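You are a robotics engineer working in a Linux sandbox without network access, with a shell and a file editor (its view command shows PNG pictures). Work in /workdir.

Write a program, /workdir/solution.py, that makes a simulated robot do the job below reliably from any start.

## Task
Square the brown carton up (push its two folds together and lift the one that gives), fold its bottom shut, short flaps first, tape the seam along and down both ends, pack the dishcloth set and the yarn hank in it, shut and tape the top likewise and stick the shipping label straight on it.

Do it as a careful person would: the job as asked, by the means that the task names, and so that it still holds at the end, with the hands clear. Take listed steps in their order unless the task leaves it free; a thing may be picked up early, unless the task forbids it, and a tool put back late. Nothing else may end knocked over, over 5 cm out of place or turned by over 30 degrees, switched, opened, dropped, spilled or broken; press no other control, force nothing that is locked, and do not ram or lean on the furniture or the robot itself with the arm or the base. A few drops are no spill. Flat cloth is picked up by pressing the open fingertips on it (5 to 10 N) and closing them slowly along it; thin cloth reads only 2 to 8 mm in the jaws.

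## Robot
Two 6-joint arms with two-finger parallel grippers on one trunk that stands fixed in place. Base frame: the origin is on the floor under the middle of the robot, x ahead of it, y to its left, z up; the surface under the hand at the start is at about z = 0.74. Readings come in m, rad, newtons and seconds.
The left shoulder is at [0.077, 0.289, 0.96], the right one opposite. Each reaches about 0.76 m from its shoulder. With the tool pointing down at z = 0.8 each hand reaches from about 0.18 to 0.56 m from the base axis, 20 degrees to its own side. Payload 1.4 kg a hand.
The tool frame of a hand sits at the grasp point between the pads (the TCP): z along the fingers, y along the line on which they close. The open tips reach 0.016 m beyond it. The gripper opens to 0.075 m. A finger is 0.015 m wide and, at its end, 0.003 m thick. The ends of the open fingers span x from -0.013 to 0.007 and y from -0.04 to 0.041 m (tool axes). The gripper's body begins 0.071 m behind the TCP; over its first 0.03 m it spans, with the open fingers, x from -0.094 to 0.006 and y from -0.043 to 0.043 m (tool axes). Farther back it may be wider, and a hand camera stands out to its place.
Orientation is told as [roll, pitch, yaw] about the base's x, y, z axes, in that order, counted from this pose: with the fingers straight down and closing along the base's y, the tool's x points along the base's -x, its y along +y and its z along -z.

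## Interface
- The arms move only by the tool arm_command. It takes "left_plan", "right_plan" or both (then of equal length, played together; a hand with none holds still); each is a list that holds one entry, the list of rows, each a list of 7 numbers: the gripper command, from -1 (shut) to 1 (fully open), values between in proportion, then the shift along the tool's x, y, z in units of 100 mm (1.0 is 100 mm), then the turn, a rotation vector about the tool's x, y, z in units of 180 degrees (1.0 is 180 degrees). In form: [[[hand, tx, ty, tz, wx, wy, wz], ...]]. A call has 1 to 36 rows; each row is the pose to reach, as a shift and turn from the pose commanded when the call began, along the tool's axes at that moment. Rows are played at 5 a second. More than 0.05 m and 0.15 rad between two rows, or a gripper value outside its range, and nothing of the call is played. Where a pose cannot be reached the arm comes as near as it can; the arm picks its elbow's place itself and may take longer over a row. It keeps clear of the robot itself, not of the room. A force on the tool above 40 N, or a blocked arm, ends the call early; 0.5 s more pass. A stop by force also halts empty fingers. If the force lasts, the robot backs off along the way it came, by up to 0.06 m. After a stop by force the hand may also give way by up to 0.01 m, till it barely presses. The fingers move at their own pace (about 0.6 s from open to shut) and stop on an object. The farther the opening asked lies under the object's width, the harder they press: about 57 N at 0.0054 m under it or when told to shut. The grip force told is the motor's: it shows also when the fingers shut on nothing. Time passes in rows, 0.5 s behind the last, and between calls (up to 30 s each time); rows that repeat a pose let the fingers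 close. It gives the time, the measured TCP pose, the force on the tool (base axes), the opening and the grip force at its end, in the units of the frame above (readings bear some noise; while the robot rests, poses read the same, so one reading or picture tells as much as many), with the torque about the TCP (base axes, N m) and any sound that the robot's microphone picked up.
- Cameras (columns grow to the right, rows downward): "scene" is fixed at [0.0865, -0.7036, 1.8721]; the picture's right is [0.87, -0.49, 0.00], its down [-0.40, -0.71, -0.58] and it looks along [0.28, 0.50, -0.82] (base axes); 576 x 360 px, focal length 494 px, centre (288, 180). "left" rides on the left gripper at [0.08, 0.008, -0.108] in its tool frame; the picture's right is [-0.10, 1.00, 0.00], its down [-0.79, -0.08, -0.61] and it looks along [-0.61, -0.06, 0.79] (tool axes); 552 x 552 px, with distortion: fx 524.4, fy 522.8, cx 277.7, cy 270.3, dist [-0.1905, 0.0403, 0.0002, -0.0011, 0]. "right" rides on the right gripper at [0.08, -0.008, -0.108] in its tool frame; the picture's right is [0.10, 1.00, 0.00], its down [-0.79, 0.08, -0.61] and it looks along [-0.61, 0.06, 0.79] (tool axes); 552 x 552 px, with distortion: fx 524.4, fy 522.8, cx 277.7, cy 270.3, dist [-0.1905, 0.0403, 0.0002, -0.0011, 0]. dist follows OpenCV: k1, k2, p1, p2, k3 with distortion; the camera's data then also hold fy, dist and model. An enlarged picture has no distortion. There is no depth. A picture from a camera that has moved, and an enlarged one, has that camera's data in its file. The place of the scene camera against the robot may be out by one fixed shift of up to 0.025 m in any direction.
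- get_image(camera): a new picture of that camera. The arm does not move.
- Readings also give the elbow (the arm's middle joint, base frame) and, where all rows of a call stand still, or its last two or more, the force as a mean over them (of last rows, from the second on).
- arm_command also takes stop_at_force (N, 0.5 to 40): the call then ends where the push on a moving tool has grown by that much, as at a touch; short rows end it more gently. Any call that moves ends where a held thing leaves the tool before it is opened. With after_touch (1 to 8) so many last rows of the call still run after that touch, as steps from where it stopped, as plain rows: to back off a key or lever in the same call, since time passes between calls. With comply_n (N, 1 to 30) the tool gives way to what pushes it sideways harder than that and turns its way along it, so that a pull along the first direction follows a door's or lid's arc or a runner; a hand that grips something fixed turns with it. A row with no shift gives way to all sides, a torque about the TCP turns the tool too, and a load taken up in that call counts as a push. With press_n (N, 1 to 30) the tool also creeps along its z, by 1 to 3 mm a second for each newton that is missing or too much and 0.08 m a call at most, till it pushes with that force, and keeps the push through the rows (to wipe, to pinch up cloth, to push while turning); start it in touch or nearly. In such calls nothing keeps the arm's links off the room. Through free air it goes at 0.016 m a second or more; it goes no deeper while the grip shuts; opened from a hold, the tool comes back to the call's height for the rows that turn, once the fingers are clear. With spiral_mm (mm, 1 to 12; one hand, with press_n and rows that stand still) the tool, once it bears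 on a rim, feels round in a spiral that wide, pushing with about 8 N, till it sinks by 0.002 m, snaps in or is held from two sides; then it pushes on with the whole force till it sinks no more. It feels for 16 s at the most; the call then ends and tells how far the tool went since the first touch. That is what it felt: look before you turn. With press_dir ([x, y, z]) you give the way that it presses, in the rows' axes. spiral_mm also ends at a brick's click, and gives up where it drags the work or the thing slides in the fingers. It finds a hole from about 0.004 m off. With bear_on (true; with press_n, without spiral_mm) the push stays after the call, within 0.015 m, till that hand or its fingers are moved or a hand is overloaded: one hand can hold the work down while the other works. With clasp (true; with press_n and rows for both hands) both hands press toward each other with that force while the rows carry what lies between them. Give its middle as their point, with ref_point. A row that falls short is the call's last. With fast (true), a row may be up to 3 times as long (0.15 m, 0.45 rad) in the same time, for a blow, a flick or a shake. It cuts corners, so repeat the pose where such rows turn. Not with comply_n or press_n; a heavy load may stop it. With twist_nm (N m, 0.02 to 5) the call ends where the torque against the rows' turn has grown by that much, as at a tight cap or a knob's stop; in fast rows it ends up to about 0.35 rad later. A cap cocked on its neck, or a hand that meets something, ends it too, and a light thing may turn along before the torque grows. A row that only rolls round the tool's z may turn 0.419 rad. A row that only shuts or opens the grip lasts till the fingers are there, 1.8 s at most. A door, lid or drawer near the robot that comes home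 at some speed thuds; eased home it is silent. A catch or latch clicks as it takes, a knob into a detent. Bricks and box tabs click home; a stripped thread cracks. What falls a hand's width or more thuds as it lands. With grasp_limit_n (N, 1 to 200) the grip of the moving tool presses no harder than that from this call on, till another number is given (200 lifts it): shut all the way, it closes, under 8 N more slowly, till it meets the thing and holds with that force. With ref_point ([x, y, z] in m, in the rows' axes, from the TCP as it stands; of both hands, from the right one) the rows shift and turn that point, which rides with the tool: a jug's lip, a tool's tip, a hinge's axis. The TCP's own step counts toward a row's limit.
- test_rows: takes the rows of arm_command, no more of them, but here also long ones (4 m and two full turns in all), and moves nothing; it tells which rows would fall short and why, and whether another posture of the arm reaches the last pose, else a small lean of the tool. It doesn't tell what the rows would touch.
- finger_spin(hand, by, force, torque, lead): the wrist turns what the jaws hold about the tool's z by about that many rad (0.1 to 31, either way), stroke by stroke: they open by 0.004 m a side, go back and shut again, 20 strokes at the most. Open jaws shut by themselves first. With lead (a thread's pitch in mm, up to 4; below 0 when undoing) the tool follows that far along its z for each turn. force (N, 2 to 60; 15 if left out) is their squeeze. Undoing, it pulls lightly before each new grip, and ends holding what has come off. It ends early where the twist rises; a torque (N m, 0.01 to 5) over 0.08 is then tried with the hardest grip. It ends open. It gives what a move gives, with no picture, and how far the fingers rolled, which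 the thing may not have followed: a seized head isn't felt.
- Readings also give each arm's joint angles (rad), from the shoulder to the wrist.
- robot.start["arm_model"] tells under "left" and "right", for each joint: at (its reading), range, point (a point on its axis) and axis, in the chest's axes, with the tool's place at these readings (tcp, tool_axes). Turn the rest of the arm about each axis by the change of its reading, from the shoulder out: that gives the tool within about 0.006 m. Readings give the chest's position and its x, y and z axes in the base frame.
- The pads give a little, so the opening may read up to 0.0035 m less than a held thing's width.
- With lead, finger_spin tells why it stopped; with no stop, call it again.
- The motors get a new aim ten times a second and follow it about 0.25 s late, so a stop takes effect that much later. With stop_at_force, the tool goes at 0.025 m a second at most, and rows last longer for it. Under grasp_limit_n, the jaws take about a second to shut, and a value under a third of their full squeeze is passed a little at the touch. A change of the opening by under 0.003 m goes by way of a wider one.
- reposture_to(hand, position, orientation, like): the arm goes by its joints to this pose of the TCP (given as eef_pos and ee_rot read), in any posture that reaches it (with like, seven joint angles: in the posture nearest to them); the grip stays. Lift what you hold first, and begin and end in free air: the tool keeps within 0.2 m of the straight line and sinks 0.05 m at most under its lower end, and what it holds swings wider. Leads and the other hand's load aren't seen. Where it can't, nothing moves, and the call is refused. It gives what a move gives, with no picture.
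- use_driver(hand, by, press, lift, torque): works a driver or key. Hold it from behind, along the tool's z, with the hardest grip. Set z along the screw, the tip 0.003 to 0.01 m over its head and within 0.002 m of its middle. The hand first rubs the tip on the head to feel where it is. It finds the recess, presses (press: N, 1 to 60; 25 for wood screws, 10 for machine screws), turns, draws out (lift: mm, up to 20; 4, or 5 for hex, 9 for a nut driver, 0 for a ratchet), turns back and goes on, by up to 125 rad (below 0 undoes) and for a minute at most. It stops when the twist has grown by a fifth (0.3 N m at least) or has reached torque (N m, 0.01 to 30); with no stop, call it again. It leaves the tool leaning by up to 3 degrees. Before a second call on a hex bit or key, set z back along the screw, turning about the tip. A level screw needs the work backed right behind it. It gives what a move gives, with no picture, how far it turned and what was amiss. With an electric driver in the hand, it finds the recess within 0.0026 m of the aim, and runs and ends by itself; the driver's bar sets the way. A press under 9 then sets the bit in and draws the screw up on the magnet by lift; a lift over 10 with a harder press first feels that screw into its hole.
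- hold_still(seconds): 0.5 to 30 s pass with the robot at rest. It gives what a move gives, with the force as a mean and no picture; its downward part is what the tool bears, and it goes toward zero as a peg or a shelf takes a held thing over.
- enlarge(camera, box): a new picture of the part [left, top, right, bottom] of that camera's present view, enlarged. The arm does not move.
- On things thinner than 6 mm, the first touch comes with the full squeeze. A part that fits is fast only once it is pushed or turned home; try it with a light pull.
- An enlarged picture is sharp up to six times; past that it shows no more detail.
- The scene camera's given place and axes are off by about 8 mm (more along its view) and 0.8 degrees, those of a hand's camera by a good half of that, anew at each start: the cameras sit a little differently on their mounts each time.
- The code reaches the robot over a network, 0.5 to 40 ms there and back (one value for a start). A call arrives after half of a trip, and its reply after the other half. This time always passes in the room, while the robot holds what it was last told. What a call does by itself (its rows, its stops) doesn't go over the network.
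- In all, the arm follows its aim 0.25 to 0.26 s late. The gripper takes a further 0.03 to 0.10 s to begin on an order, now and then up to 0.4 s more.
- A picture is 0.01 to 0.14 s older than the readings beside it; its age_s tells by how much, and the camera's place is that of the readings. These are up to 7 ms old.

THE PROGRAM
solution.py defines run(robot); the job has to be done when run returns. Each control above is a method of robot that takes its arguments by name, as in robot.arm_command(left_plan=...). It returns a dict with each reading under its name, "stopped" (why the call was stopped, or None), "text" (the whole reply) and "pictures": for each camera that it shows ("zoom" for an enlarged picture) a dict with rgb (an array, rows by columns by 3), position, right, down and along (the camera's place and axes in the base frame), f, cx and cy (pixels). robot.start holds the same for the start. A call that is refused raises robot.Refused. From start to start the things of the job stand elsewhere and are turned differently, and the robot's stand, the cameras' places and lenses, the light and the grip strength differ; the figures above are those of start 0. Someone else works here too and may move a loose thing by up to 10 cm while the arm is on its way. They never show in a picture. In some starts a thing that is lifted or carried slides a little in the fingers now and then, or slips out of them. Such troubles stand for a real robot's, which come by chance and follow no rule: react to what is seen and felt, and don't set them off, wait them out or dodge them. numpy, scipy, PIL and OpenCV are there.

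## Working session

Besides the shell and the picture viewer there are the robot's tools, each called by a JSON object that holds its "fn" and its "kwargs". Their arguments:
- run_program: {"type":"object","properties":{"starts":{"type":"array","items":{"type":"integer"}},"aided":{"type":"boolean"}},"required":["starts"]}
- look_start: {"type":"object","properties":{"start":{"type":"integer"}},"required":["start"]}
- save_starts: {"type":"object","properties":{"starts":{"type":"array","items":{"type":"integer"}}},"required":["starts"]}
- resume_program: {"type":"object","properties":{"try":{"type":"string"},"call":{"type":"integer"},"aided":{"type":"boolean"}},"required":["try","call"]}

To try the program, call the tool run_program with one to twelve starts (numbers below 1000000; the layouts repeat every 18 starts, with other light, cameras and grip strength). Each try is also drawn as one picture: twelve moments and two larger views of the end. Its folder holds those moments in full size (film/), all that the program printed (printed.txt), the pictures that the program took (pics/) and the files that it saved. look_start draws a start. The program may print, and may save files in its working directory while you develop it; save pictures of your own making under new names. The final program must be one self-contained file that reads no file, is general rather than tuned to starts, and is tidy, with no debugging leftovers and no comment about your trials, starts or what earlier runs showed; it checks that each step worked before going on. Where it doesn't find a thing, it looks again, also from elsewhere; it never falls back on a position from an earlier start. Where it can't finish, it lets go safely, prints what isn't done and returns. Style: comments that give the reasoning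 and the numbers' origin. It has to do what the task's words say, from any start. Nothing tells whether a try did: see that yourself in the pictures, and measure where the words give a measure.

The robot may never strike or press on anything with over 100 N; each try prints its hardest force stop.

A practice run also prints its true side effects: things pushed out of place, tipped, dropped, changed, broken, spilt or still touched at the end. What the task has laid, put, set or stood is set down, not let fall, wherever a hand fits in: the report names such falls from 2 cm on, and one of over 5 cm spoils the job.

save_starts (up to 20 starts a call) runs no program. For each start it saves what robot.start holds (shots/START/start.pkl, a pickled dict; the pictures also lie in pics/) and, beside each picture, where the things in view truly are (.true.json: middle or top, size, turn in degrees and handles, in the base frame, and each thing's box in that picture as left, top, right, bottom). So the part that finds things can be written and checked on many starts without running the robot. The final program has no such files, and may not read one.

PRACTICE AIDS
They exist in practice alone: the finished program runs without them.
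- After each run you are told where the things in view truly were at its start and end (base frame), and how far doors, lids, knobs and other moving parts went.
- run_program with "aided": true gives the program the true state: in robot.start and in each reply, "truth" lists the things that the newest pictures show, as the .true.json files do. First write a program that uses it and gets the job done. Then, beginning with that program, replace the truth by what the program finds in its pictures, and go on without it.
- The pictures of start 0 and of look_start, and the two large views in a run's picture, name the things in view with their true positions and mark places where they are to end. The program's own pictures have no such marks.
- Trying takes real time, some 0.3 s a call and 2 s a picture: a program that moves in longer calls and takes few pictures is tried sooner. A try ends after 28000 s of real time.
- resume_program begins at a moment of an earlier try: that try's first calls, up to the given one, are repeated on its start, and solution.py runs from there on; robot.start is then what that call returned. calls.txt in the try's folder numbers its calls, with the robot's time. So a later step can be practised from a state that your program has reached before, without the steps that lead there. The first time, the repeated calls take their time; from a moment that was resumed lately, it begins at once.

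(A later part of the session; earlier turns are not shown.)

```bash
cd /workdir && cat src/5_*.py
```

```text
# ------------------------------------------------------ what is on the table

def same_marks(places, looks, other_places, other_looks):
    """Which marks of one picture show in another, and their places there."""
    if min(len(places), len(other_places)) > 20:
        pairs = np.array([(best.queryIdx, best.trainIdx) for best, second
                          in cv2.BFMatcher().knnMatch(looks, other_looks, 2)
                          if best.distance < 0.75 * second.distance])
        if len(pairs) > 20:
            pairs = pairs[np.unique(pairs[:, 1], return_index=True)[1]]  # one to one
        if len(pairs) > 20:
            marks, found = pairs[:, 0], other_places[pairs[:, 1]]
            agree = cv2.findHomography(places[marks, 1:], found[:, 1:], cv2.RANSAC,
                                       0.0015)[1].ravel() > 0
            if agree.sum() > 20 and found[agree, 1:].std(0).min() > 0.015:
                return marks[agree], found[agree]
    return (), ()


def calibration(sights, touches, mounts, home):
    """The joints' zeros, the arms' shifts and the cameras' nudges with which
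    the rays meet best and the fingertips touch the flat carton at its height.
    A sight is a camera, its pose as believed, the numbers of the marks seen,
    and the rays toward them in its axes; the first is the scene camera's.
    In their posture at the start (home), the hands are within 5 mm or so."""
    cameras, poses, marks, rays = zip(*sights)
    shot = np.repeat(np.arange(len(sights)), list(map(len, marks)))
    cameras, poses = np.array(cameras), np.array(poses)
    marks, rays = np.concatenate(marks), np.vstack(rays)
    shared = np.bincount(marks)[marks] > 3
    shot, rays = shot[shared], (rays / length(rays)[:, None])[shared, :, None]
    marks = np.unique(marks[shared], return_inverse=True)[1]
    by_mark = np.eye(marks.max() + 1)[marks].T
    joints = {hand: joints_of(hand, poses[cameras == hand] @ inverse(mounts[hand]))[0]
              for hand in SIDE}

    touches = {hand: joints_of(hand, touches[hand])[0] for hand in SIDE}

    def unpack(x):
        """The unknowns count in their usual sizes (m and rad). The last ones
        are what is left unexplained in the joints at each picture."""
        x = x.reshape(-1, 6)
        zero = x[:2] * (0.015, 0.015, 0.015, 0.04, 0.04, 0.02)
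        shift = [at(*0.02 * three) for three in x[2].reshape(2, 3)]
        askew = [nudged(*six.reshape(2, 3) * [[size], [0.012]])
                 for six, size in zip(x[3:6], (0.004, 0.004, 0.02))]
        return [dict(zip((*SIDE, "scene"), part)) for part in (zero, shift, askew)], 0.0015 * x[5:]

    def misses(x):
        (zero, shift, askew), jitter = unpack(x)
        true, gaps = poses @ askew["scene"], []
        for hand in SIDE:
            tools = tool_of(hand, joints[hand] + zero[hand] + jitter[cameras == hand])
            true[cameras == hand] = shift[hand] @ tools @ mounts[hand] @ askew[hand]
            touch, start = shift[hand] @ tool_of(hand, [touches[hand], home[hand]] + zero[hand])
            gaps += [apply(touch, TIP)[2] - TABLE - FLAT_HIGH,
                     *(start - tool_of(hand, home[hand]))[:3, 3] / 5]
        ways, origins = true[shot, :3, :3] @ rays, true[shot, :3, 3:]
        across = np.eye(3) - ways * ways.transpose(0, 2, 1)
        meetings = np.linalg.solve(np.tensordot(by_mark, across, 1),
                                   np.tensordot(by_mark, across @ origins, 1))
        toward = meetings[marks] - origins
        angles = across @ toward / (ways * toward).sum(1, keepdims=True)
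        return np.r_[1000 * angles.ravel(), 1000 * np.array(gaps), x]  # mrad and mm

    start = np.zeros(6 * (5 + len(sights)))
    best = least_squares(misses, start, max_nfev=5, x_scale=20)
    dbg('calcost', best.cost, abs(best.fun).max(), best.fun[-len(start) - 8:-len(start)])  # dev
    if abs(best.fun).max() > 8:
        raise Setback("the calibration did not add up")
    return unpack(best.x)[0]


class Bench:
    """Finds the things, and keeps the arms' list of obstacles up to date."""

    def __init__(self, robot, arms):
        self.robot, self.arms = robot, arms
        given = {camera: given_pose(picture)
                 for camera, picture in robot.start["pictures"].items()}
        self.mounts = {hand: inverse(arms.reading(hand)) @ given[hand] for hand in SIDE}
        self.mounts["scene"] = given["scene"]
        self.askew = dict.fromkeys(self.mounts, at())  # cameras on their mounts
        self.scene = View(robot.start["pictures"]["scene"], given["scene"], None)
        self.tint = dict.fromkeys(self.mounts, self.scene.tint)
        self.place = {}
        self.shape = THINGS[FLAT].looks[0][1]  # the carton's, as it was last seen
        self.bare = self.near_edge = None
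        self._wall_in(-0.6, 0.55)

    def _wall_in(self, right, left):
        """Beyond the table that has been seen there may be a wall."""
        self.arms.room["walls"] = [Block(at(), (-1, left, 0), (2, 2, 2)),
                                   Block(at(), (-1, -2, 0), (2, right, 2))]

    def note(self, name, frame):
        self.place[name] = frame
        self.arms.room[name] = [Block(frame, *box) for box in THINGS[name].blocks]

    # ---- pictures

    def _view(self, camera, picture):
        carrier, mounted = given_pose(picture), self.mounts[camera]
        if camera in SIDE:
            tool = self.arms.corrected(camera, carrier @ inverse(mounted))
            pose = tool @ mounted @ self.askew[camera]
        else:
            pose = mounted @ self.askew[camera] @ inverse(mounted) @ carrier
        view = View(picture, pose, self.tint[camera])
        self.tint[camera] = view.tint
        return view

    def look(self, camera):
        picture = self.robot.get_image(camera=camera)["pictures"][camera]
        return self._view(camera, picture)

    def zoom(self, point, span):
        """The scene camera's picture of a span round a point, with the robot
        marked as hiding what is behind it."""
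        rows, columns = self.scene.size
        full = np.array([columns, rows]) / 2
        half = full * min(span * self.scene.scale(point) / rows, 1)
        middle = np.clip(self.scene.pixels(point), half, 2 * full - half)
        box = np.r_[middle - half, middle + half].astype(int).tolist()
        picture = self.robot.enlarge(camera="scene", box=box)["pictures"]["zoom"]
        view = self._view("scene", picture)
        beam = self.arms.room["robot"][0].points(2)
        view.open -= view.outline(at(), [np.maximum(beam, (-1, -1, TABLE))])
        for hand in SIDE:
            view.hide(self.arms.bulk(hand))
        return view

    def hidden(self, balls, points):
        """The share of some points that balls hide from the scene camera."""
        rays = points - self.scene.origin
        rays /= length(rays)[:, None]
        centres = balls[:, :3] - self.scene.origin
        beside = length(centres)[:, None] ** 2 - (centres @ rays.T) ** 2
        return (beside < (balls[:, 3:] + 0.015) ** 2).any(0).mean()

    def stand_back(self, points, hands=SIDE):
        """Draw in those arms that hide any of these points."""
        for hand in hands:
            self.arms.park(hand, partial(self.hidden, points=points))

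    def peer(self, hand, point):
        """A hand's picture of a point, as nearly from above as it can get."""
        def pose(lean, spin, distance):
            tool = tool_at(*point, heading=bearing(hand, point), lean=lean,
                           spin=spin)
            # The camera is at (0.08, 0, -0.108) and looks along (-0.61, 0, 0.79).
            return tool @ at(0.61 * distance - 0.08, 0, 0.108 - 0.79 * distance)
        options = product((0, 15, 30, 45), (0, 45, -45), (0.3, 0.35, 0.4))
        best = self.arms.choose(hand, options, pose, WIDE,
                                cost=lambda lean, spin, far: abs(spin) / 400 - far)
        self.arms.travel(hand, pose(*best), WIDE)
        return self.look(hand)

    # ---- finding

    def locate(self, name, hands=SIDE):
        """Find a thing anywhere on the table: with the scene camera if it
        shows there, else with the camera of the hand on its side."""
        side = SIDE[THINGS[name].hand]
        middle = np.array([0.45, 0.0 if name == FLAT else 0.3 * side, TABLE])
        self.stand_back(Block(at(*middle), (-0.3, -0.3, 0), (0.3, 0.3, 0.05)).points(7), hands)
        frame = self.zoom(middle, 0.8).find(name, middle, 0.4)
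        if frame is not None and name != FLAT:
            self.stand_back(Block(frame, (-0.12, -0.12, 0), (0.12, 0.12, 0.05)).points(5), hands)
            frame = self.zoom(frame[:3, 3], 0.35).find(name, frame[:3, 3], 0.1)
        spots = list(middle + corners((-0.1, 0.1), side * np.r_[0, 0.15, -0.2], (0,)))
        while frame is None and spots:
            spot = spots.pop(0)
            frame = self.peer(THINGS[name].hand, spot).find(name, spot, 0.2)
        if frame is None:
            raise Setback(f"the {name} was not found")
        self.note(name, frame)

    def find_again(self, name):
        """Look for a thing round its last place first, with one arm only."""
        hand, point = THINGS[name].hand, self.arms.room[name][-1].points(2).mean(0)
        frame = self.peer(hand, point).find(name, self.place[name][:3, 3], 0.14)
        if frame is None:
            self.locate(name, [hand])
        else:
            self.note(name, frame)

    @property
    def carton(self):
        return self.place[FLAT]

    def note_carton(self, frame, shape):
        points = np.vstack(shape)
        self.place[FLAT], self.shape = frame, shape
        self.arms.room[FLAT] = [Block(frame, points.min(0), points.max(0))]

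    def carton_view(self, hands=SIDE):
        """The scene camera's picture of the carton, past arms drawn in."""
        points = self.arms.room[FLAT][0].points(4)
        self.stand_back(points, hands)
        view = self.zoom(points.mean(0), 0.5)
        # What shows inside of it may be table or packed things: that is left out.
        solid = cv2.morphologyEx(np.uint8(view.colour("board") > 0.5), cv2.MORPH_CLOSE, disc(3))
        view.open[binary_fill_holes(solid) > solid] = 0
        return view

    def fit_carton(self, view, shape_of, angles=()):
        """How well a shape can be laid on the carton's picture, with the frame
        and the shape's angles that do it."""
        board, fits = view.colour("board"), []
        # The later guesses are for a carton that has been moved.
        for x, y in ((0, 0), (0.07, 0), (-0.07, 0), (0, 0.07), (0, -0.07)):
            frame, bent = view.fit(self.carton @ at(x, y), lambda *a: [shape_of(*a)], [board], angles)
            fits.append((view.overlap(frame, shape_of(*bent), board), frame, bent))
            if fits[-1][0] > 0.9:
                break
        best = max(fits, key=lambda fit: fit[0]); dbg('carton', xy(best[1]), best[2], 'iou %.3f' % best[0], true()); snap('carton', view, (best[1], shape_of(*best[2])))  # dev
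        return max(fits, key=lambda fit: fit[0])

    def see_carton(self, shape_of=None, angles=()):
        """Measure where the carton is, in the shape that was last noted or in
        a new one; returns that shape's angles."""
        shape_of = shape_of or self.shape.copy
        overlap, frame, bent = self.fit_carton(self.carton_view(), shape_of, angles)
        if overlap < 0.85:
            raise Setback("the carton does not look as it should")
        self.note_carton(frame, shape_of(*bent))
        return bent

    def confirm_carton(self):
        """Look past the hands, which are about to touch the carton, whether it
        has been moved while they were on their way."""
        view = self.carton_view(hands=())
        overlap = view.overlap(self.carton, self.shape, view.colour("board"))
        dbg('confirm %.2f' % overlap, 'seen %.2f' % view.judge(self.carton, self.shape, view.open)[0])  # dev
        if overlap < 0.88:
            better, frame, _ = self.fit_carton(view, self.shape.copy)
            if better > max(overlap + 0.06, 0.85) and apart(frame, self.carton) > 0.012:
                raise Setback("the carton has been moved")

    def survey(self):
        """Find everything roughly, calibrate, and find everything exactly."""
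        self.arms.room["not yet seen"] = [Block(at(), (-1, -2, 0), (2, 2, TABLE + LABEL_HIGH))]
        self.locate(FLAT)
        self._map_table()
        self._calibrate()
        for name in THINGS:
            self.locate(name)
        # The scene camera may not see the left end, where the items are set aside.
        self._map_table(self.peer(LEFT, np.array([0.42, 0.45, TABLE])))
        del self.arms.room["not yet seen"]

    # ---- calibration

    def _viewpoints(self, hand, point, count=10):
        """Postures, as unlike as can be, in which a hand's camera faces a point."""
        arms = self.arms
        joints = arms.chance.uniform(ROAM_LOW, ROAM_HIGH, (60000, 6))
        cameras = tool_of(hand, joints) @ self.mounts[hand]
        rays = point - cameras[:, :3, 3]
        far = length(rays)
        joints = joints[((rays * cameras[:, :3, 2]).sum(1) > 0.96 * far) & (far < 0.55)
                        & (rays[:, 0] > 0.7 * far) & (cameras[:, 2, 3] < TABLE + 0.35)]
        joints = joints[arms.gaps(hand, joints, WIDE).min(1) > 0.045]
        chosen = [arms.joints(hand)]
        for _ in range(count):
            unlike = length((joints[:, None] - chosen) / joints.std(0)).min(1)
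            chosen.append(joints[unlike.argmax()])
        return tool_of(hand, np.array(sorted(chosen[1:], key=lambda q: q[5])))

    def _touch(self, hand):
        """A hand's pose with its fingertips on the flat carton's upper wall."""
        def poses(y, lean):
            point = apply(self.carton, (0, y, FLAT_HIGH))
            pose = tips_at(*point, heading=bearing(hand, point), lean=lean)
            return [pose, at(z=0.1) @ pose, at(z=-0.04) @ pose]

        arms, options = self.arms, product((-0.08, -0.14, -0.2), range(5, 50, 5))
        pose = poses(*max(options, key=lambda option: min(
            arms.solve(hand, poses(*option))[1].min(), 0.3) - option[1] / 300))[0]
        arms.travel(hand, at(z=0.1) @ pose, 0)
        arms.move({hand: at(z=0.025) @ pose})
        if not arms.lower(hand, 0.07):
            raise Setback("the fingers did not meet the flat carton")
        touch = arms.pose(hand)
        arms.move({hand: at(z=0.1) @ pose})
        return touch

    def _calibrate(self):
        """Each joint reads up to 4 degrees wrong and each camera sits askew,
        which adds up to 0.03 m at the fingers. So all cameras look at the
        leaflet's print, and those errors are chosen so that the rays toward
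        each printed mark meet."""
        arms, sheet = self.arms, self.arms.room["leaflet"][0].frame
        middle = apply(sheet, (0, 0, 0.14))
        self.stand_back(apply(sheet, corners((0,), np.r_[-0.2:0.2:5j], np.r_[0:0.3:4j])))
        quarters = apply(sheet, corners((0,), (-0.1, 0.1), (0.07, 0.21)))
        places, looks = map(np.vstack, zip(*[self.zoom(quarter, 0.22).marks(sheet)
                                             for quarter in quarters]))
        sights = [("scene", self.scene.pose, np.arange(len(places)), places)]
        touches = {}
        for hand in SIDE:
            parked = arms.aim[hand]
            for pose in self._viewpoints(hand, middle):
                arms.travel(hand, pose, WIDE)
                arms.move({hand: pose})  # lets the arm come to rest
                view = self.look(hand)
                sights.append((hand, view.pose, *same_marks(places, looks, *view.marks(sheet))))
            touches[hand] = self._touch(hand)
            arms.travel(hand, parked, WIDE)
        pickle.dump((sights, sheet, self.mounts, touches, arms.home), open('cal.pkl', 'wb')); dbg('marks', [len(s[2]) for s in sights])  # dev
        sights = [(camera, pose, marks, apply(inverse(pose) @ sheet, places))
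                  for camera, pose, marks, places in sights if len(marks)]
        if any(sum(sight[0] == hand for sight in sights) < 6 for hand in SIDE):
            raise Setback("the hands' cameras did not see the leaflet")
        zero, shift, askew = calibration(
            sights, touches, {hand: self.mounts[hand] @ self.askew[hand] for hand in SIDE},
            arms.home)
        for hand in SIDE:
            arms.adjust(hand, zero[hand], shift[hand])
        self.askew = {camera: self.askew[camera] @ askew[camera] for camera in askew}
        dbg('cal', *[(1000 * z).round() for z in zero.values()], *[(1000 * a[:3, 3]).round() for a in (*shift.values(), *askew.values())])  # dev

    # ---- the table

    def _map_table(self, *views):
        """Find the bare table, its edges, and the leaflet that leans back
        from behind the carton, with a pattern card to its left."""
        self.stand_back(corners(np.r_[0.15:0.75:7j], np.r_[-0.5:0.6:12j], (TABLE,)))
        self.scene = self.look("scene")
        xs, ys = np.arange(0.1, 1.0, 0.01), np.arange(-0.9, 0.9, 0.01)
        grid = corners(xs, ys, (TABLE,)).reshape(len(xs), len(ys), 3)
        bare = np.zeros(grid.shape[:2], np.uint8)
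        for view in (self.scene, *views):
            table = view.colour("table") + view.colour("purple")  # the yarn may hide its foot
            for name, frame in self.place.items():
                boxes = [corners(*zip(np.subtract(low, 0.012), np.add(high, 0.012)))
                         for low, high in THINGS[name].blocks]
                table = np.maximum(table, view.outline(frame, boxes))
            bare |= view.sample(table, grid) > 0.5
            snap('table', view)  # dev
        for way in (cv2.MORPH_CLOSE, cv2.MORPH_OPEN):
            bare = cv2.morphologyEx(bare, way, disc(2))
        self.bare = grid[bare > 0]
        self.near_edge = np.percentile(xs[bare.argmax(0)][bare.any(0)], 30)
        spanned = ys[bare.sum(0) > 8]
        self._wall_in(spanned.min(initial=-0.72), spanned.max(initial=0.55))
        x, y, _ = apply(self.place[FLAT], (0, -BROAD / 2, 0))
        behind = abs(ys - y) < 0.13
        foot = xs[((bare == 0) & (xs > x)[:, None]).argmax(0)][behind]
        slope = np.clip(np.median(foot[10:] - foot[:-10]) / 0.1, -0.4, 0.4)
        x = np.median(foot - slope * (ys[behind] - y))
        leaflet = on_table(x, y, -np.degrees(np.arctan(slope))) @ ry(29)
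        self.arms.room["leaflet"] = [
            Block(leaflet, (0, -0.26, 0), (0.2, 0.26, 0.31)),
            Block(on_table(x + 0.02, y) @ ry(15), (0, 0.26, 0), (0.2, 0.62, 0.3))]
        dbg('edge', self.near_edge, 'leaflet', xy(leaflet), 'walls', spanned.min(), spanned.max())  # dev
```

```bash
cd /workdir && cat src/6_*.py src/7_*.py
```

```text
# ----------------------------------------------------- taking and setting down

@dataclass
class Grasp:
    """The ways to take a thing."""
    ways: list  # (cost, the tool's poses in its frame, from the hover to the hold)
    opening: float
    width: tuple  # what the jaws may read when they have it
    force: float


HOVER = 0.07  # from this much higher the fingers clear a thing and can see it


def item_way(flip=0, tilt=0, roll=0):
    """Along the fingers toward an item's middle, and just short of it."""
    line = rz(flip) @ at(z=0.026) @ rx(roll) @ ry(tilt)
    return [line @ at(z=z) @ DOWN for z in (HOVER, 0.008)]


def raised(pose, height):
    return at(z=height) @ pose


class Handling:
    """Picks things up and puts them down."""

    def __init__(self, arms, bench):
        self.arms, self.bench = arms, bench
        self.held = None  # the item in the left hand, and the hold on it

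    def _best_way(self, name, grasp):
        return self.arms.choose(
            THINGS[name].hand, grasp.ways, lambda _, way: self.bench.place[name] @ way,
            grasp.opening, (name, "table"), lambda cost, _: cost)[1]

    def within_reach(self, name, grasp):
        poses = self.bench.place[name] @ self._best_way(name, grasp)
        return self.arms.solve(THINGS[name].hand, poses)[1].min() > 0.04

    def line_up(self, name, grasp):
        """Hover over a thing till the hand's camera sees it where the hand
        expects it, since it may have been moved meanwhile. Returns the way."""
        arms, bench, thing = self.arms, self.bench, THINGS[name]
        for _ in range(5):
            frame, way = bench.place[name], self._best_way(name, grasp)
            arms.travel(thing.hand, frame @ way[0], grasp.opening)
            seen = bench.look(thing.hand).settle(name, frame)
            if seen is None:
                bench.find_again(name)
                continue
            bench.note(name, seen)
            if apart(seen, frame) < 0.02 and abs(yaw_of(inverse(frame) @ seen)) < 8:
                return way
        raise Setback(f"the hand did not get over the {name}")

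    def take(self, name, grasp):
        """Shut the fingers on a thing; returns the tool's pose in its frame."""
        arms, hand = self.arms, THINGS[name].hand
        for _ in range(3):
            way = self.line_up(name, grasp)
            poses = self.bench.place[name] @ way
            arms.move({hand: poses}, speed=0.05, dwell=0.2)
            dbg('reach', name, (arms.pose(hand) - poses[-1])[:3, 3])  # dev
            if apart(arms.pose(hand), poses[-1]) < 0.012:
                arms.shut(hand, grasp.force)
                dbg('take', name, arms.opening(hand), xy(self.bench.place[name]), true(name))  # dev
                if grasp.width[0] < arms.opening(hand) < grasp.width[1]:
                    del arms.room[name]
                    return way[-1]
                arms.move(jaws={hand: grasp.opening}, dwell=0.4)
            arms.move({hand: poses[::-1]})
        raise Setback(f"the fingers did not get hold of the {name}")

    def take_item(self, name, grasp):
        hold = self.take(name, grasp)
        balls = [(x, 0, 0.026, 0.032) for x in (-0.075, -0.035, 0.035, 0.075)]
        self.arms.load[LEFT] = Load(place_balls(inverse(hold), balls), 1.0)
        self.held = name, hold
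        self.arms.move({LEFT: raised(self.arms.aim[LEFT], HOVER)})
        inhand(LEFT, name, hold)  # dev
        return hold

    def off_centre(self):
        """How far along the tool's x the held item's middle lies from its aim."""
        name, hold = self.held
        frame = self.arms.pose(LEFT) @ inverse(hold)
        seen = self.bench.look(LEFT).centre_on(frame, name)
        return (inverse(frame) @ seen)[0, 3] * hold[0, 0]

    def release(self, hand, opening):
        self.arms.load[hand] = Load()
        if hand == LEFT:
            self.held = None
        self.arms.move(push={hand: 0.0}, jaws={hand: opening}, dwell=0.6)

    def set_down(self, needed):
        """Set the item down on the nearest bare place that is out of some
        blocks and where an upright hand can take it again."""
        arms, bench = self.arms, self.bench
        name, hold = self.held
        old, bare = bench.place[name], cKDTree(bench.bare)
        plan = corners(np.r_[-0.1:0.1:5j], (-0.035, 0.035), (0,))
        blocks = needed + [b for other in (*THINGS, "leaflet", "walls")
                           for b in arms.room.get(other, ())]

        def crowding(frame):
            points = apply(frame, plan)
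            air = min(block.distance(points + (0, 0, 0.025)).min() for block in blocks)
            off_table = max(bare.query(points)[0].max() - 0.008, 0)
            return 40 * (max(0.03 - air, 0) + off_table) + apart(frame, old)

        def poses(frame):
            return [raised(frame @ h, z) for h in (hold, item_way(flip)[-1])
                    for z in (0, HOVER)]

        flip = 0 if hold[0, 0] < 0 else 180
        frames = [on_table(x, y, yaw + flip) for x, y, yaw in product(
            np.arange(0.22, 0.56, 0.03), np.arange(0.1, 0.65, 0.03), range(-90, 91, 30))]
        frames = [f for f in frames if arms.solve(LEFT, poses(f))[1].min() > 0.1]
        options = [(f,) for f in sorted(frames or [old], key=crowding)[:60]]
        frame, = arms.choose(LEFT, options, poses, WIDE, ("table",), crowding)
        dbg('shift', name, xy(old), xy(frame), crowding(frame))  # dev
        arms.travel(LEFT, raised(frame @ hold, HOVER))
        inhand(LEFT, name, hold)  # dev
        arms.move({LEFT: frame @ hold}, push={LEFT: (0, 0, -2)}, speed=0.06)
        self.release(LEFT, WIDE)
        arms.move({LEFT: raised(frame @ hold, HOVER)})
        bench.note(name, frame)

    def pack(self, name, side):
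        """Lay an item along the near (-1) or the far (1) wall of the carton.
        The hand is too broad to stand upright there, so it leans to the middle."""
        arms, bench = self.arms, self.bench
        hold = self.take_item(name, UPRIGHT_GRASP)

        def inside(share, z):
            """High up, the wrist only gets there if the fingers point outward."""
            pose = bench.carton @ tool_at(0.034 * side * share, 0, hold[2, 3] + z,
                                          lean=14 * side * share, spin=-90)
            pivot = at(*pose[:3, 3]) @ rz(bearing(LEFT, pose[:3, 3]))
            tilted = pivot @ ry(-np.arange(0, 26, 2)) @ inverse(pivot) @ pose
            return tilted[np.minimum(arms.solve(LEFT, tilted)[1], 0.06).argmax()]

        way = [inside(0, TOP_UP + FLAP + 0.035), inside(0, 0.15), inside(0.2, 0.115),
               inside(1, 0.06), inside(1, 0.012)]
        arms.travel(LEFT, way[0])
        bench.confirm_carton()
        inhand(LEFT, name, hold)  # dev
        off = self.off_centre()
        dbg('off', off)  # dev
        if abs(off) > 0.018:  # the hand would then not fit in beside the end wall
            raise Setback(f"the {name} has slid in the fingers")
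        way = way @ at(-off)
        arms.move({LEFT: way}, speed=0.06)
        arms.move(push={LEFT: (0, 0, -2)}, dwell=0.2)
        dbg('pack', arms.tips(LEFT, bench.carton), arms.opening(LEFT), true(name), true())  # dev
        self.release(LEFT, min(arms.opening(LEFT) + 0.012, WIDE))
        arms.move({LEFT: way[:0:-1]}, speed=0.08)
        view, lying = bench.look(LEFT), bench.carton @ at(0.04 * side, 0, 0.055)
        _, share = view.judge(lying, [corners((-0.02, 0.02), (-0.08, 0.08), (0,))], view.colour("board"))
        dbg('packed', share); snap('packed', view)  # dev
        arms.move({LEFT: way[0]})
        if share > 0.55:
            raise Setback(f"the {name} does not lie in the carton")


FULL_GRIP = 200
ITEM_GRIP = 12  # the full grip would crush the dishcloth box
# The items are 0.052 and 0.055 m wide; the pads take up to 0.0035 m off that.
# A hand that is to go into the carton has to hold them upright.
UPRIGHT_GRASP = Grasp([(0, item_way(flip)) for flip in (0, 180)], WIDE, (0.03, 0.062), ITEM_GRIP)
ANY_GRASP = Grasp([(abs(tilt) / 40 + abs(roll) / 11, item_way(flip, tilt, roll))
                   for flip, tilt, roll in product((0, 180), (0, -15, -30), range(-24, 25, 6))],
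                  WIDE, (0.03, 0.066), ITEM_GRIP)


# ------------------------------------------------- shaping and moving the carton

def along(frame, x=0.0, y=0.0, z=0.0):
    """A force given in a frame's axes."""
    return frame[:3, :3] @ (x, y, z)


def each(value_of):
    return {hand: value_of(hand) for hand in SIDE}


# Fingers are set down this far beside a fold. The left ones stay there, since
# they chatter when they slide; the right ones push the carton against them.
BESIDE = 0.014


class Carton:
    """Squares the carton up, turns it, and folds its flaps."""

    def __init__(self, arms, bench):
        self.arms, self.bench = arms, bench

    # ---- while it is flat

    def slide(self, goal):
        """Slide the flat carton toward a frame under both hands' fingertips,
        whose pads hold better on it than it does on the table."""
        arms, middle = self.arms, at(y=-BROAD / 2)
        start = self.bench.carton @ middle
        turn = wrap(yaw_of(goal) - yaw_of(start))
        share = 1 / np.ceil(abs(turn) / 60 + 1e-6)  # more would cross the arms
        end = blend(start, goal @ middle, share)

        def places(hand):
            spot = apply(rz(-yaw_of(start) - share * turn / 2), (0, 0.1 * SIDE[hand], 0.012))
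            return np.array([apply(blend(start, end, s), spot) for s in np.linspace(0, 1, 6)])

        def poses(hand, lean):
            heading = bearing(hand, places(hand)[3])
            return [tips_at(*place, heading=heading, lean=lean) for place in places(hand)]

        def drag(hand):
            """Pressed with 3 N, the carton takes 2 N a hand to slide."""
            ways = np.gradient(places(hand), axis=0)
            return 2 * ways / (length(ways)[:, None] + 0.0005) + (0, 0, -3)

        paths = {}
        for hand in SIDE:
            lean, = arms.choose(hand, product(range(0, 41, 5)), partial(poses, hand),
                                0, (FLAT, "table", "arm"), lambda lean: abs(lean - 15) / 100)
            paths[hand] = poses(hand, lean)
            arms.travel(hand, raised(paths[hand][0], 0.05), 0)
        self.bench.confirm_carton()
        arms.move(each(lambda hand: paths[hand][0]), each(lambda hand: (0, 0, -3)), speed=0.06)
        arms.move(paths, each(drag), speed=0.05, dwell=0.4)
        arms.move(push=each(lambda hand: 0.0))
        arms.move(each(lambda hand: raised(paths[hand][-1], 0.07)))
        self.bench.note(FLAT, end @ inverse(middle))

    @staticmethod
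    def at_left_fold(frame, heading, roll, back=0.0, height=0.002):
        """The shut left fingers, laid so far over that only their very end
        meets the fold. It then bears on the lower layer, as it must: pushed
        on the upper one, the carton is only pressed flatter."""
        return frame @ tips_at(0, LONG / 2 + 0.002 + back, height, heading=heading, roll=-roll)

    @staticmethod
    def at_right_fold(frame, lean, angle, back=0.0, rise=0.0):
        """The shut right fingers, upright beside the fold that gives."""
        _, y, z = apply(at(y=-LONG / 2) @ rx(-angle), (0, -BROAD, 0))
        return frame @ tips_at(0, y - 0.004 - back, max(z - 0.005, 0.002) + rise, lean=lean)

    @staticmethod
    def astride_right_fold(frame, lean, angle, back=0.0, rise=0.0):
        """The right fingers, 0.05 m open, one on either side of that fold."""
        _, y, z = apply(at(y=-LONG / 2) @ rx(-angle), (0, -BROAD, 0))
        return (frame @ tips_at(0, y - 0.005 - back, z - 0.018 + rise, lean=lean, roll=30)
                @ at(y=0.025))

    def _stop_left_fold(self, frame):
        """Bring the left fingers over the left fold; returns their poses."""
        def poses(*option):
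            return [self.at_left_fold(frame, *option, back) for back in (0, 0.01)]
        option = self.arms.choose(LEFT, product((0, 15, -15), (50,)), poses, 0,
                                  (FLAT, "table", "arm"), lambda heading, _: abs(heading) / 100)
        left = partial(self.at_left_fold, frame, *option)
        self.arms.travel(LEFT, left(0, 0.06), 0)
        return left

    def push_folds_together(self):
        """Squeeze the flat carton between its folds and lift the right one."""
        arms, frame = self.arms, self.bench.carton @ at(y=BESIDE)
        left = self._stop_left_fold(frame)
        lean, = arms.choose(
            RIGHT, product(range(0, 41, 5)),
            lambda lean: [self.at_right_fold(frame, lean, a, 2 * BESIDE) for a in (0, 30, 75)],
            0, (FLAT, "table"), lambda lean: lean / 100)
        right = partial(self.at_right_fold, frame, lean)
        arms.travel(RIGHT, right(0, 2 * BESIDE, 0.06), 0)
        self.bench.confirm_carton()
        arms.move({LEFT: left(), RIGHT: right(0, 2 * BESIDE)},
                  each(lambda hand: (0, 0, -1.5)), speed=0.05)
        dbg('table', arms.tips(LEFT, frame), arms.tips(RIGHT, frame))  # dev
        if any(arms.tips(hand, frame)[2] > 0.009 for hand in SIDE):
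            raise Setback("the fingers did not get down beside the folds")

        def squeeze(angle, force, speed=0.04, dwell=0.0):
            diagonal = apply(rx(-angle), (0, BROAD, 0)) + (0, LONG, 0)
            _, y, z = force * diagonal / length(diagonal)
            arms.move({LEFT: left(), RIGHT: right(angle)},
                      {LEFT: along(frame, 0, -y, -1.5), RIGHT: along(frame, 0, y, z)},
                      speed=speed, dwell=dwell)
            dbg('sq', angle, force, arms.tips(LEFT, frame), arms.tips(RIGHT, frame), arms.reply['left_force'][1], arms.reply['right_force'][1], true().split('wall')[1][:4])  # dev

        arms.move({RIGHT: right(0)}, {RIGHT: (0, 0, -0.5)}, speed=0.025)
        squeeze(2, 6)
        if length(arms.tips(LEFT) - arms.tips(RIGHT)) < LONG + BROAD - 0.015:
            raise Setback("a finger rode over its fold")
        squeeze(8, 14, 0.02)
        # The creases give at 18 to 28 N. Lifted first, the fold keeps the push
        # that is stored in the arms from flinging it open.
        squeeze(22, 19)
        squeeze(22, 28, dwell=0.6)
        # The creases' torque stays about the same while the lever grows.
        for angle, force in ((30, 14), (40, 9), (55, 6), (75, 4)):
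            squeeze(angle, force)
        squeeze(75, 3, dwell=3)
        arms.move({LEFT: left(), RIGHT: [right(a) for a in (60, 45, 30)]}, speed=0.06)
        arms.move({LEFT: [left(0.02, 0.005), left(0.03, 0.06)],
                   RIGHT: [right(30, 0.025), right(30, 0.03, 0.08)]}, speed=0.08)
        self.bench.note_carton(frame, tube(45))

    def fold_over(self, angle):
        """Board springs back by about a third, so the end walls are pushed as
        far past square as they go (135 degrees), and held till they have set."""
        arms, frame = self.arms, self.bench.carton @ at(y=BESIDE)
        left = self._stop_left_fold(frame)
        lean, = arms.choose(
            RIGHT, product(range(0, 41, 5)),
            lambda lean: [self.astride_right_fold(frame, lean, a, rise=0.02)
                          for a in (angle, 90, 120, 145)],
            0.05, (FLAT, "table", "arm"), lambda lean: lean / 50)
        right = partial(self.astride_right_fold, frame, lean)
        arms.travel(RIGHT, right(angle, 2 * BESIDE, 0.06), 0.05)
        self.bench.confirm_carton()
        arms.move({LEFT: left(), RIGHT: right(angle, 2 * BESIDE, 0.01)}, {LEFT: (0, 0, -1.5)},
                  speed=0.05)
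        arms.move({RIGHT: [right(angle, BESIDE + 0.005), right(angle)]}, speed=0.04)
        arms.move({RIGHT: [right(a) for a in np.linspace(angle, 92, 5)]},
                  {LEFT: along(frame, 0, -3, -1), RIGHT: along(frame, 0, 3, -1)}, speed=0.05)
        arms.move({RIGHT: [right(100), right(110)]}, {RIGHT: along(frame, 0, 3, -6)}, speed=0.05)
        # From here the push goes down into the table, and the left hand is in
        # the wall's way.
        arms.move({LEFT: [left(0.03, 0.01), left(0.11, 0.06)]})
        arms.move({RIGHT: [right(a) for a in (120, 130, 140)]}, {RIGHT: (0, 0, -5)},
                  speed=0.05, dwell=7)
        dbg('140', true())  # dev
        arms.move({RIGHT: [right(a, 0, 0.005) for a in np.linspace(130, 86, 5)]}, speed=0.06)
        arms.move({RIGHT: [right(86, 0.012, 0.02), right(86, 0.03, 0.06)]}, speed=0.08)
        self.bench.note_carton(frame, tube(88))

    # ---- once it is square

    def carry(self, goal, height, new_height=None):
        """Clamp the carton between its end walls, at a height, and set it down
        at a frame. With a new height, which the clamped points are to end at,
        it also goes a quarter turn head over heels, away from the robot."""
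        arms, start = self.arms, self.bench.carton
        tumble = 0 if new_height is None else 90
        lift = 0.02 if tumble else 0.01
        shares = np.linspace(0, 1, 10)

        def clamp(hand, slant, lean, camera, share, back=0.0, rise=0.0):
            angle = np.radians(share * tumble)
            # This keeps the edge that it rolls over at the table's level.
            z = height * np.cos(angle) + (new_height or 0) * np.sin(angle)
            middle = blend(start, goal, share) @ at(z=z + rise) @ ry(share * tumble)
            return middle @ from_end(hand, 0, END + back, 0, slant, lean, camera)

        def samples(hand, *option):
            return [clamp(hand, *option, *stage) for stage in (
                (0, 0.025), (0, 0, lift), (0.5, 0, lift), (1, 0, lift), (1, 0.025))]

        hold, (block,) = {}, arms.room.pop(FLAT)
        for hand in SIDE:
            options = [option for option in product(
                range(15, 66, 5), np.arange(-30, 61, 6) + tumble / 2, (1, -1))
                if block.gap(place_balls(clamp(hand, *option, 0), PALM_BALLS)) > 0.015]
            hold[hand] = partial(clamp, hand, *arms.choose(
                hand, options, partial(samples, hand), 0.06, ("arm",),
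                lambda slant, lean, _: abs(slant - 50) / 200 + abs(lean - tumble / 2) / 400))
        arms.room[FLAT] = [block]
        for hand in SIDE:
            arms.travel(hand, hold[hand](0, 0.025, 0.005), 0.06)
        self.bench.confirm_carton()

        def stage(*stage):
            return each(lambda hand: hold[hand](*stage))

        def squeeze(shares):
            return each(lambda hand: [along(blend(start, goal, s), y=-7 * SIDE[hand])
                                      for s in shares])

        arms.move(stage(0, 0.012), speed=0.06)
        arms.move(stage(0), squeeze([0]), speed=0.025, dwell=0.2)
        span = length(arms.tips(LEFT) - arms.tips(RIGHT))
        dbg('clamp', span, arms.tips(LEFT, start), arms.tips(RIGHT, start))  # dev
        if not -0.02 < span - 2 * END < 0.045:  # steep fingers bear with their flanks
            arms.move(stage(0, 0.035), speed=0.05)
            raise Setback("the hands did not meet the carton's end walls")
        arms.move(each(lambda hand: [hold[hand](s, 0, lift) for s in shares]),
                  squeeze(shares), speed=0.06)
        arms.move(stage(1, 0, -0.003), squeeze([1]), speed=0.025)
        arms.move(each(lambda hand: [hold[hand](1, 0, -0.003), hold[hand](1, 0.025, 0.005)]),
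                  speed=0.05)

    # ---- its flaps

    def fold_short_flaps(self, height):
        """Push both short flaps in at once, so that the pushes cancel, and as
        far past shut as there is room, so that they spring back less."""
        arms, frame = self.arms, self.bench.carton

        def on_flap(hand, angle, rise=0.0):
            _, inward, up = apply(rx(-angle), (0, 0, 0.055))
            return frame @ from_end(hand, 0, END - inward, height - 0.0025 + up + rise,
                                    45, camera=-1)

        def arc(angles, rises=(0.0,) * 8):
            return each(lambda hand: list(map(partial(on_flap, hand), angles, rises)))

        for hand in SIDE:
            arms.travel(hand, on_flap(hand, -30), 0.06)
        self.bench.confirm_carton()
        arms.move(arc(np.linspace(-10, 119, 8)), speed=0.04, dwell=3)
        dbg('short', true())  # dev
        arms.move(arc((100, 70, 40, 0), (0, 0, 0, 0.04)), speed=0.08)

    def fold_long_flaps(self, height):
        """A long flap's crease is too stiff for the light carton to stand still
        under a push. So the right hand pinches the far flap and turns it about
        its hinge, and then holds the carton by it against the left hand's push
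        on the near flap."""
        arms, top = self.arms, self.bench.carton @ at(z=height)
        near_hinge, opening = top @ at(-HINGE - 0.002, 0, 0.002), 0.055

        def across(rise):
            """The back of the left fingers lies level, on both short flaps."""
            return top @ at(-0.008, 0.06, rise) @ rz(-15) @ from_end(LEFT, 0, -0.12, 0, 42, 5)

        def pinching(slant, angle, back=0.0):
            return (top @ at(HINGE - 0.001) @ ry(-angle)
                    @ from_end(RIGHT, 0.001, 0.08 + back, 0.048, slant))

        def pushing(turn, angle, rise=0.0):
            """One left finger is outside the near flap, the other one over it."""
            x, _, z = apply(ry(angle), (0, 0, 0.058 - 0.01 * angle / 90))
            lean = np.interp(angle, (0, 65), (15, 0))
            return (near_hinge @ at(x, 0, z + rise) @ rz(turn)  # spares the wrist
                    @ from_end(LEFT, 0, 0, 0, 18, lean) @ at(y=-opening / 2))

        def easiest(hand, pose_of, usual):
            value, = arms.choose(hand, product(usual + np.r_[-12:13:4]),
                                 lambda value: [pose_of(value, a) for a in (0, 30, 50, 75)],
                                 opening, (FLAT, "arm"), lambda value: abs(value - usual) / 40)
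            return partial(pose_of, value)

        pinch, behind = easiest(RIGHT, pinching, 57), easiest(LEFT, pushing, -12)
        arms.travel(RIGHT, pinch(4, 0.06), 0.05)
        arms.travel(LEFT, across(0.1), 0)
        self.bench.confirm_carton()
        # A short flap that stands up by more than 7 degrees jams the long ones.
        arms.move({LEFT: across(0.03), RIGHT: pinch(4, 0.05)}, speed=0.08)
        arms.move({LEFT: across(-0.006), RIGHT: pinch(4)}, {LEFT: (0, 0, -4.5)},
                  speed=0.05, dwell=0.2)
        arms.shut(RIGHT, FULL_GRIP)
        self.bench.zoom(top[:3, 3], .35); self.bench.look(LEFT); dbg('pinch', arms.reply['left_force'], arms.opening(RIGHT), arms.tips(LEFT, top), true())  # dev
        if not 0.001 < arms.opening(RIGHT) < 0.01:
            raise Setback("the fingers missed the far flap")
        arms.move({RIGHT: [pinch(18), pinch(33)]}, {RIGHT: (0, 0, -3)}, speed=0.04)
        arms.move({LEFT: [across(0.04), across(0.095)], RIGHT: [pinch(42), pinch(72)]},
                  {RIGHT: (0, 0, -4)}, speed=0.06)
        arms.move({LEFT: behind(-12, 0.04)}, jaws={LEFT: opening})
        arms.move({LEFT: behind(-12)}, speed=0.06)
        # The crease gives suddenly, so the push grows only while the flap stalls.
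        angle, force = 0, 5
        for _ in range(14):
            push = along(top @ ry(angle), force)
            arms.move({LEFT: behind(angle + 12), RIGHT: pinch(72)},
                      {LEFT: push, RIGHT: (*-push[:2], -3)}, speed=0.04)
            x, _, z = apply(inverse(near_hinge) @ arms.pose(LEFT), TIP + (0, opening / 2, 0))
            gain = np.degrees(np.arctan2(x, z)) - angle
            dbg('near', round(angle + gain), force, np.hypot(x, z), true())  # dev
            angle, force = angle + gain, min(force + 2 * (gain < 6) - 1.5 * (gain > 16), 16)
            if angle > 68:
                break
        else:
            raise Setback("the near flap did not fold")
        arms.move(push={RIGHT: 0.0}, jaws={RIGHT: 0.012}, dwell=0.4)
        arms.move({RIGHT: pinch(72, 0.06)}, speed=0.06)
        arms.move({LEFT: behind(90)}, {LEFT: (0, 0, -12)}, speed=0.04, dwell=6)
        self.bench.zoom(top[:3, 3], .4); dbg('shut', arms.tips(LEFT, top), true())  # dev
        arms.move({LEFT: behind(90, 0.025)}, jaws={LEFT: WIDE}, speed=0.04)
        arms.move({LEFT: behind(90, 0.075)})
```

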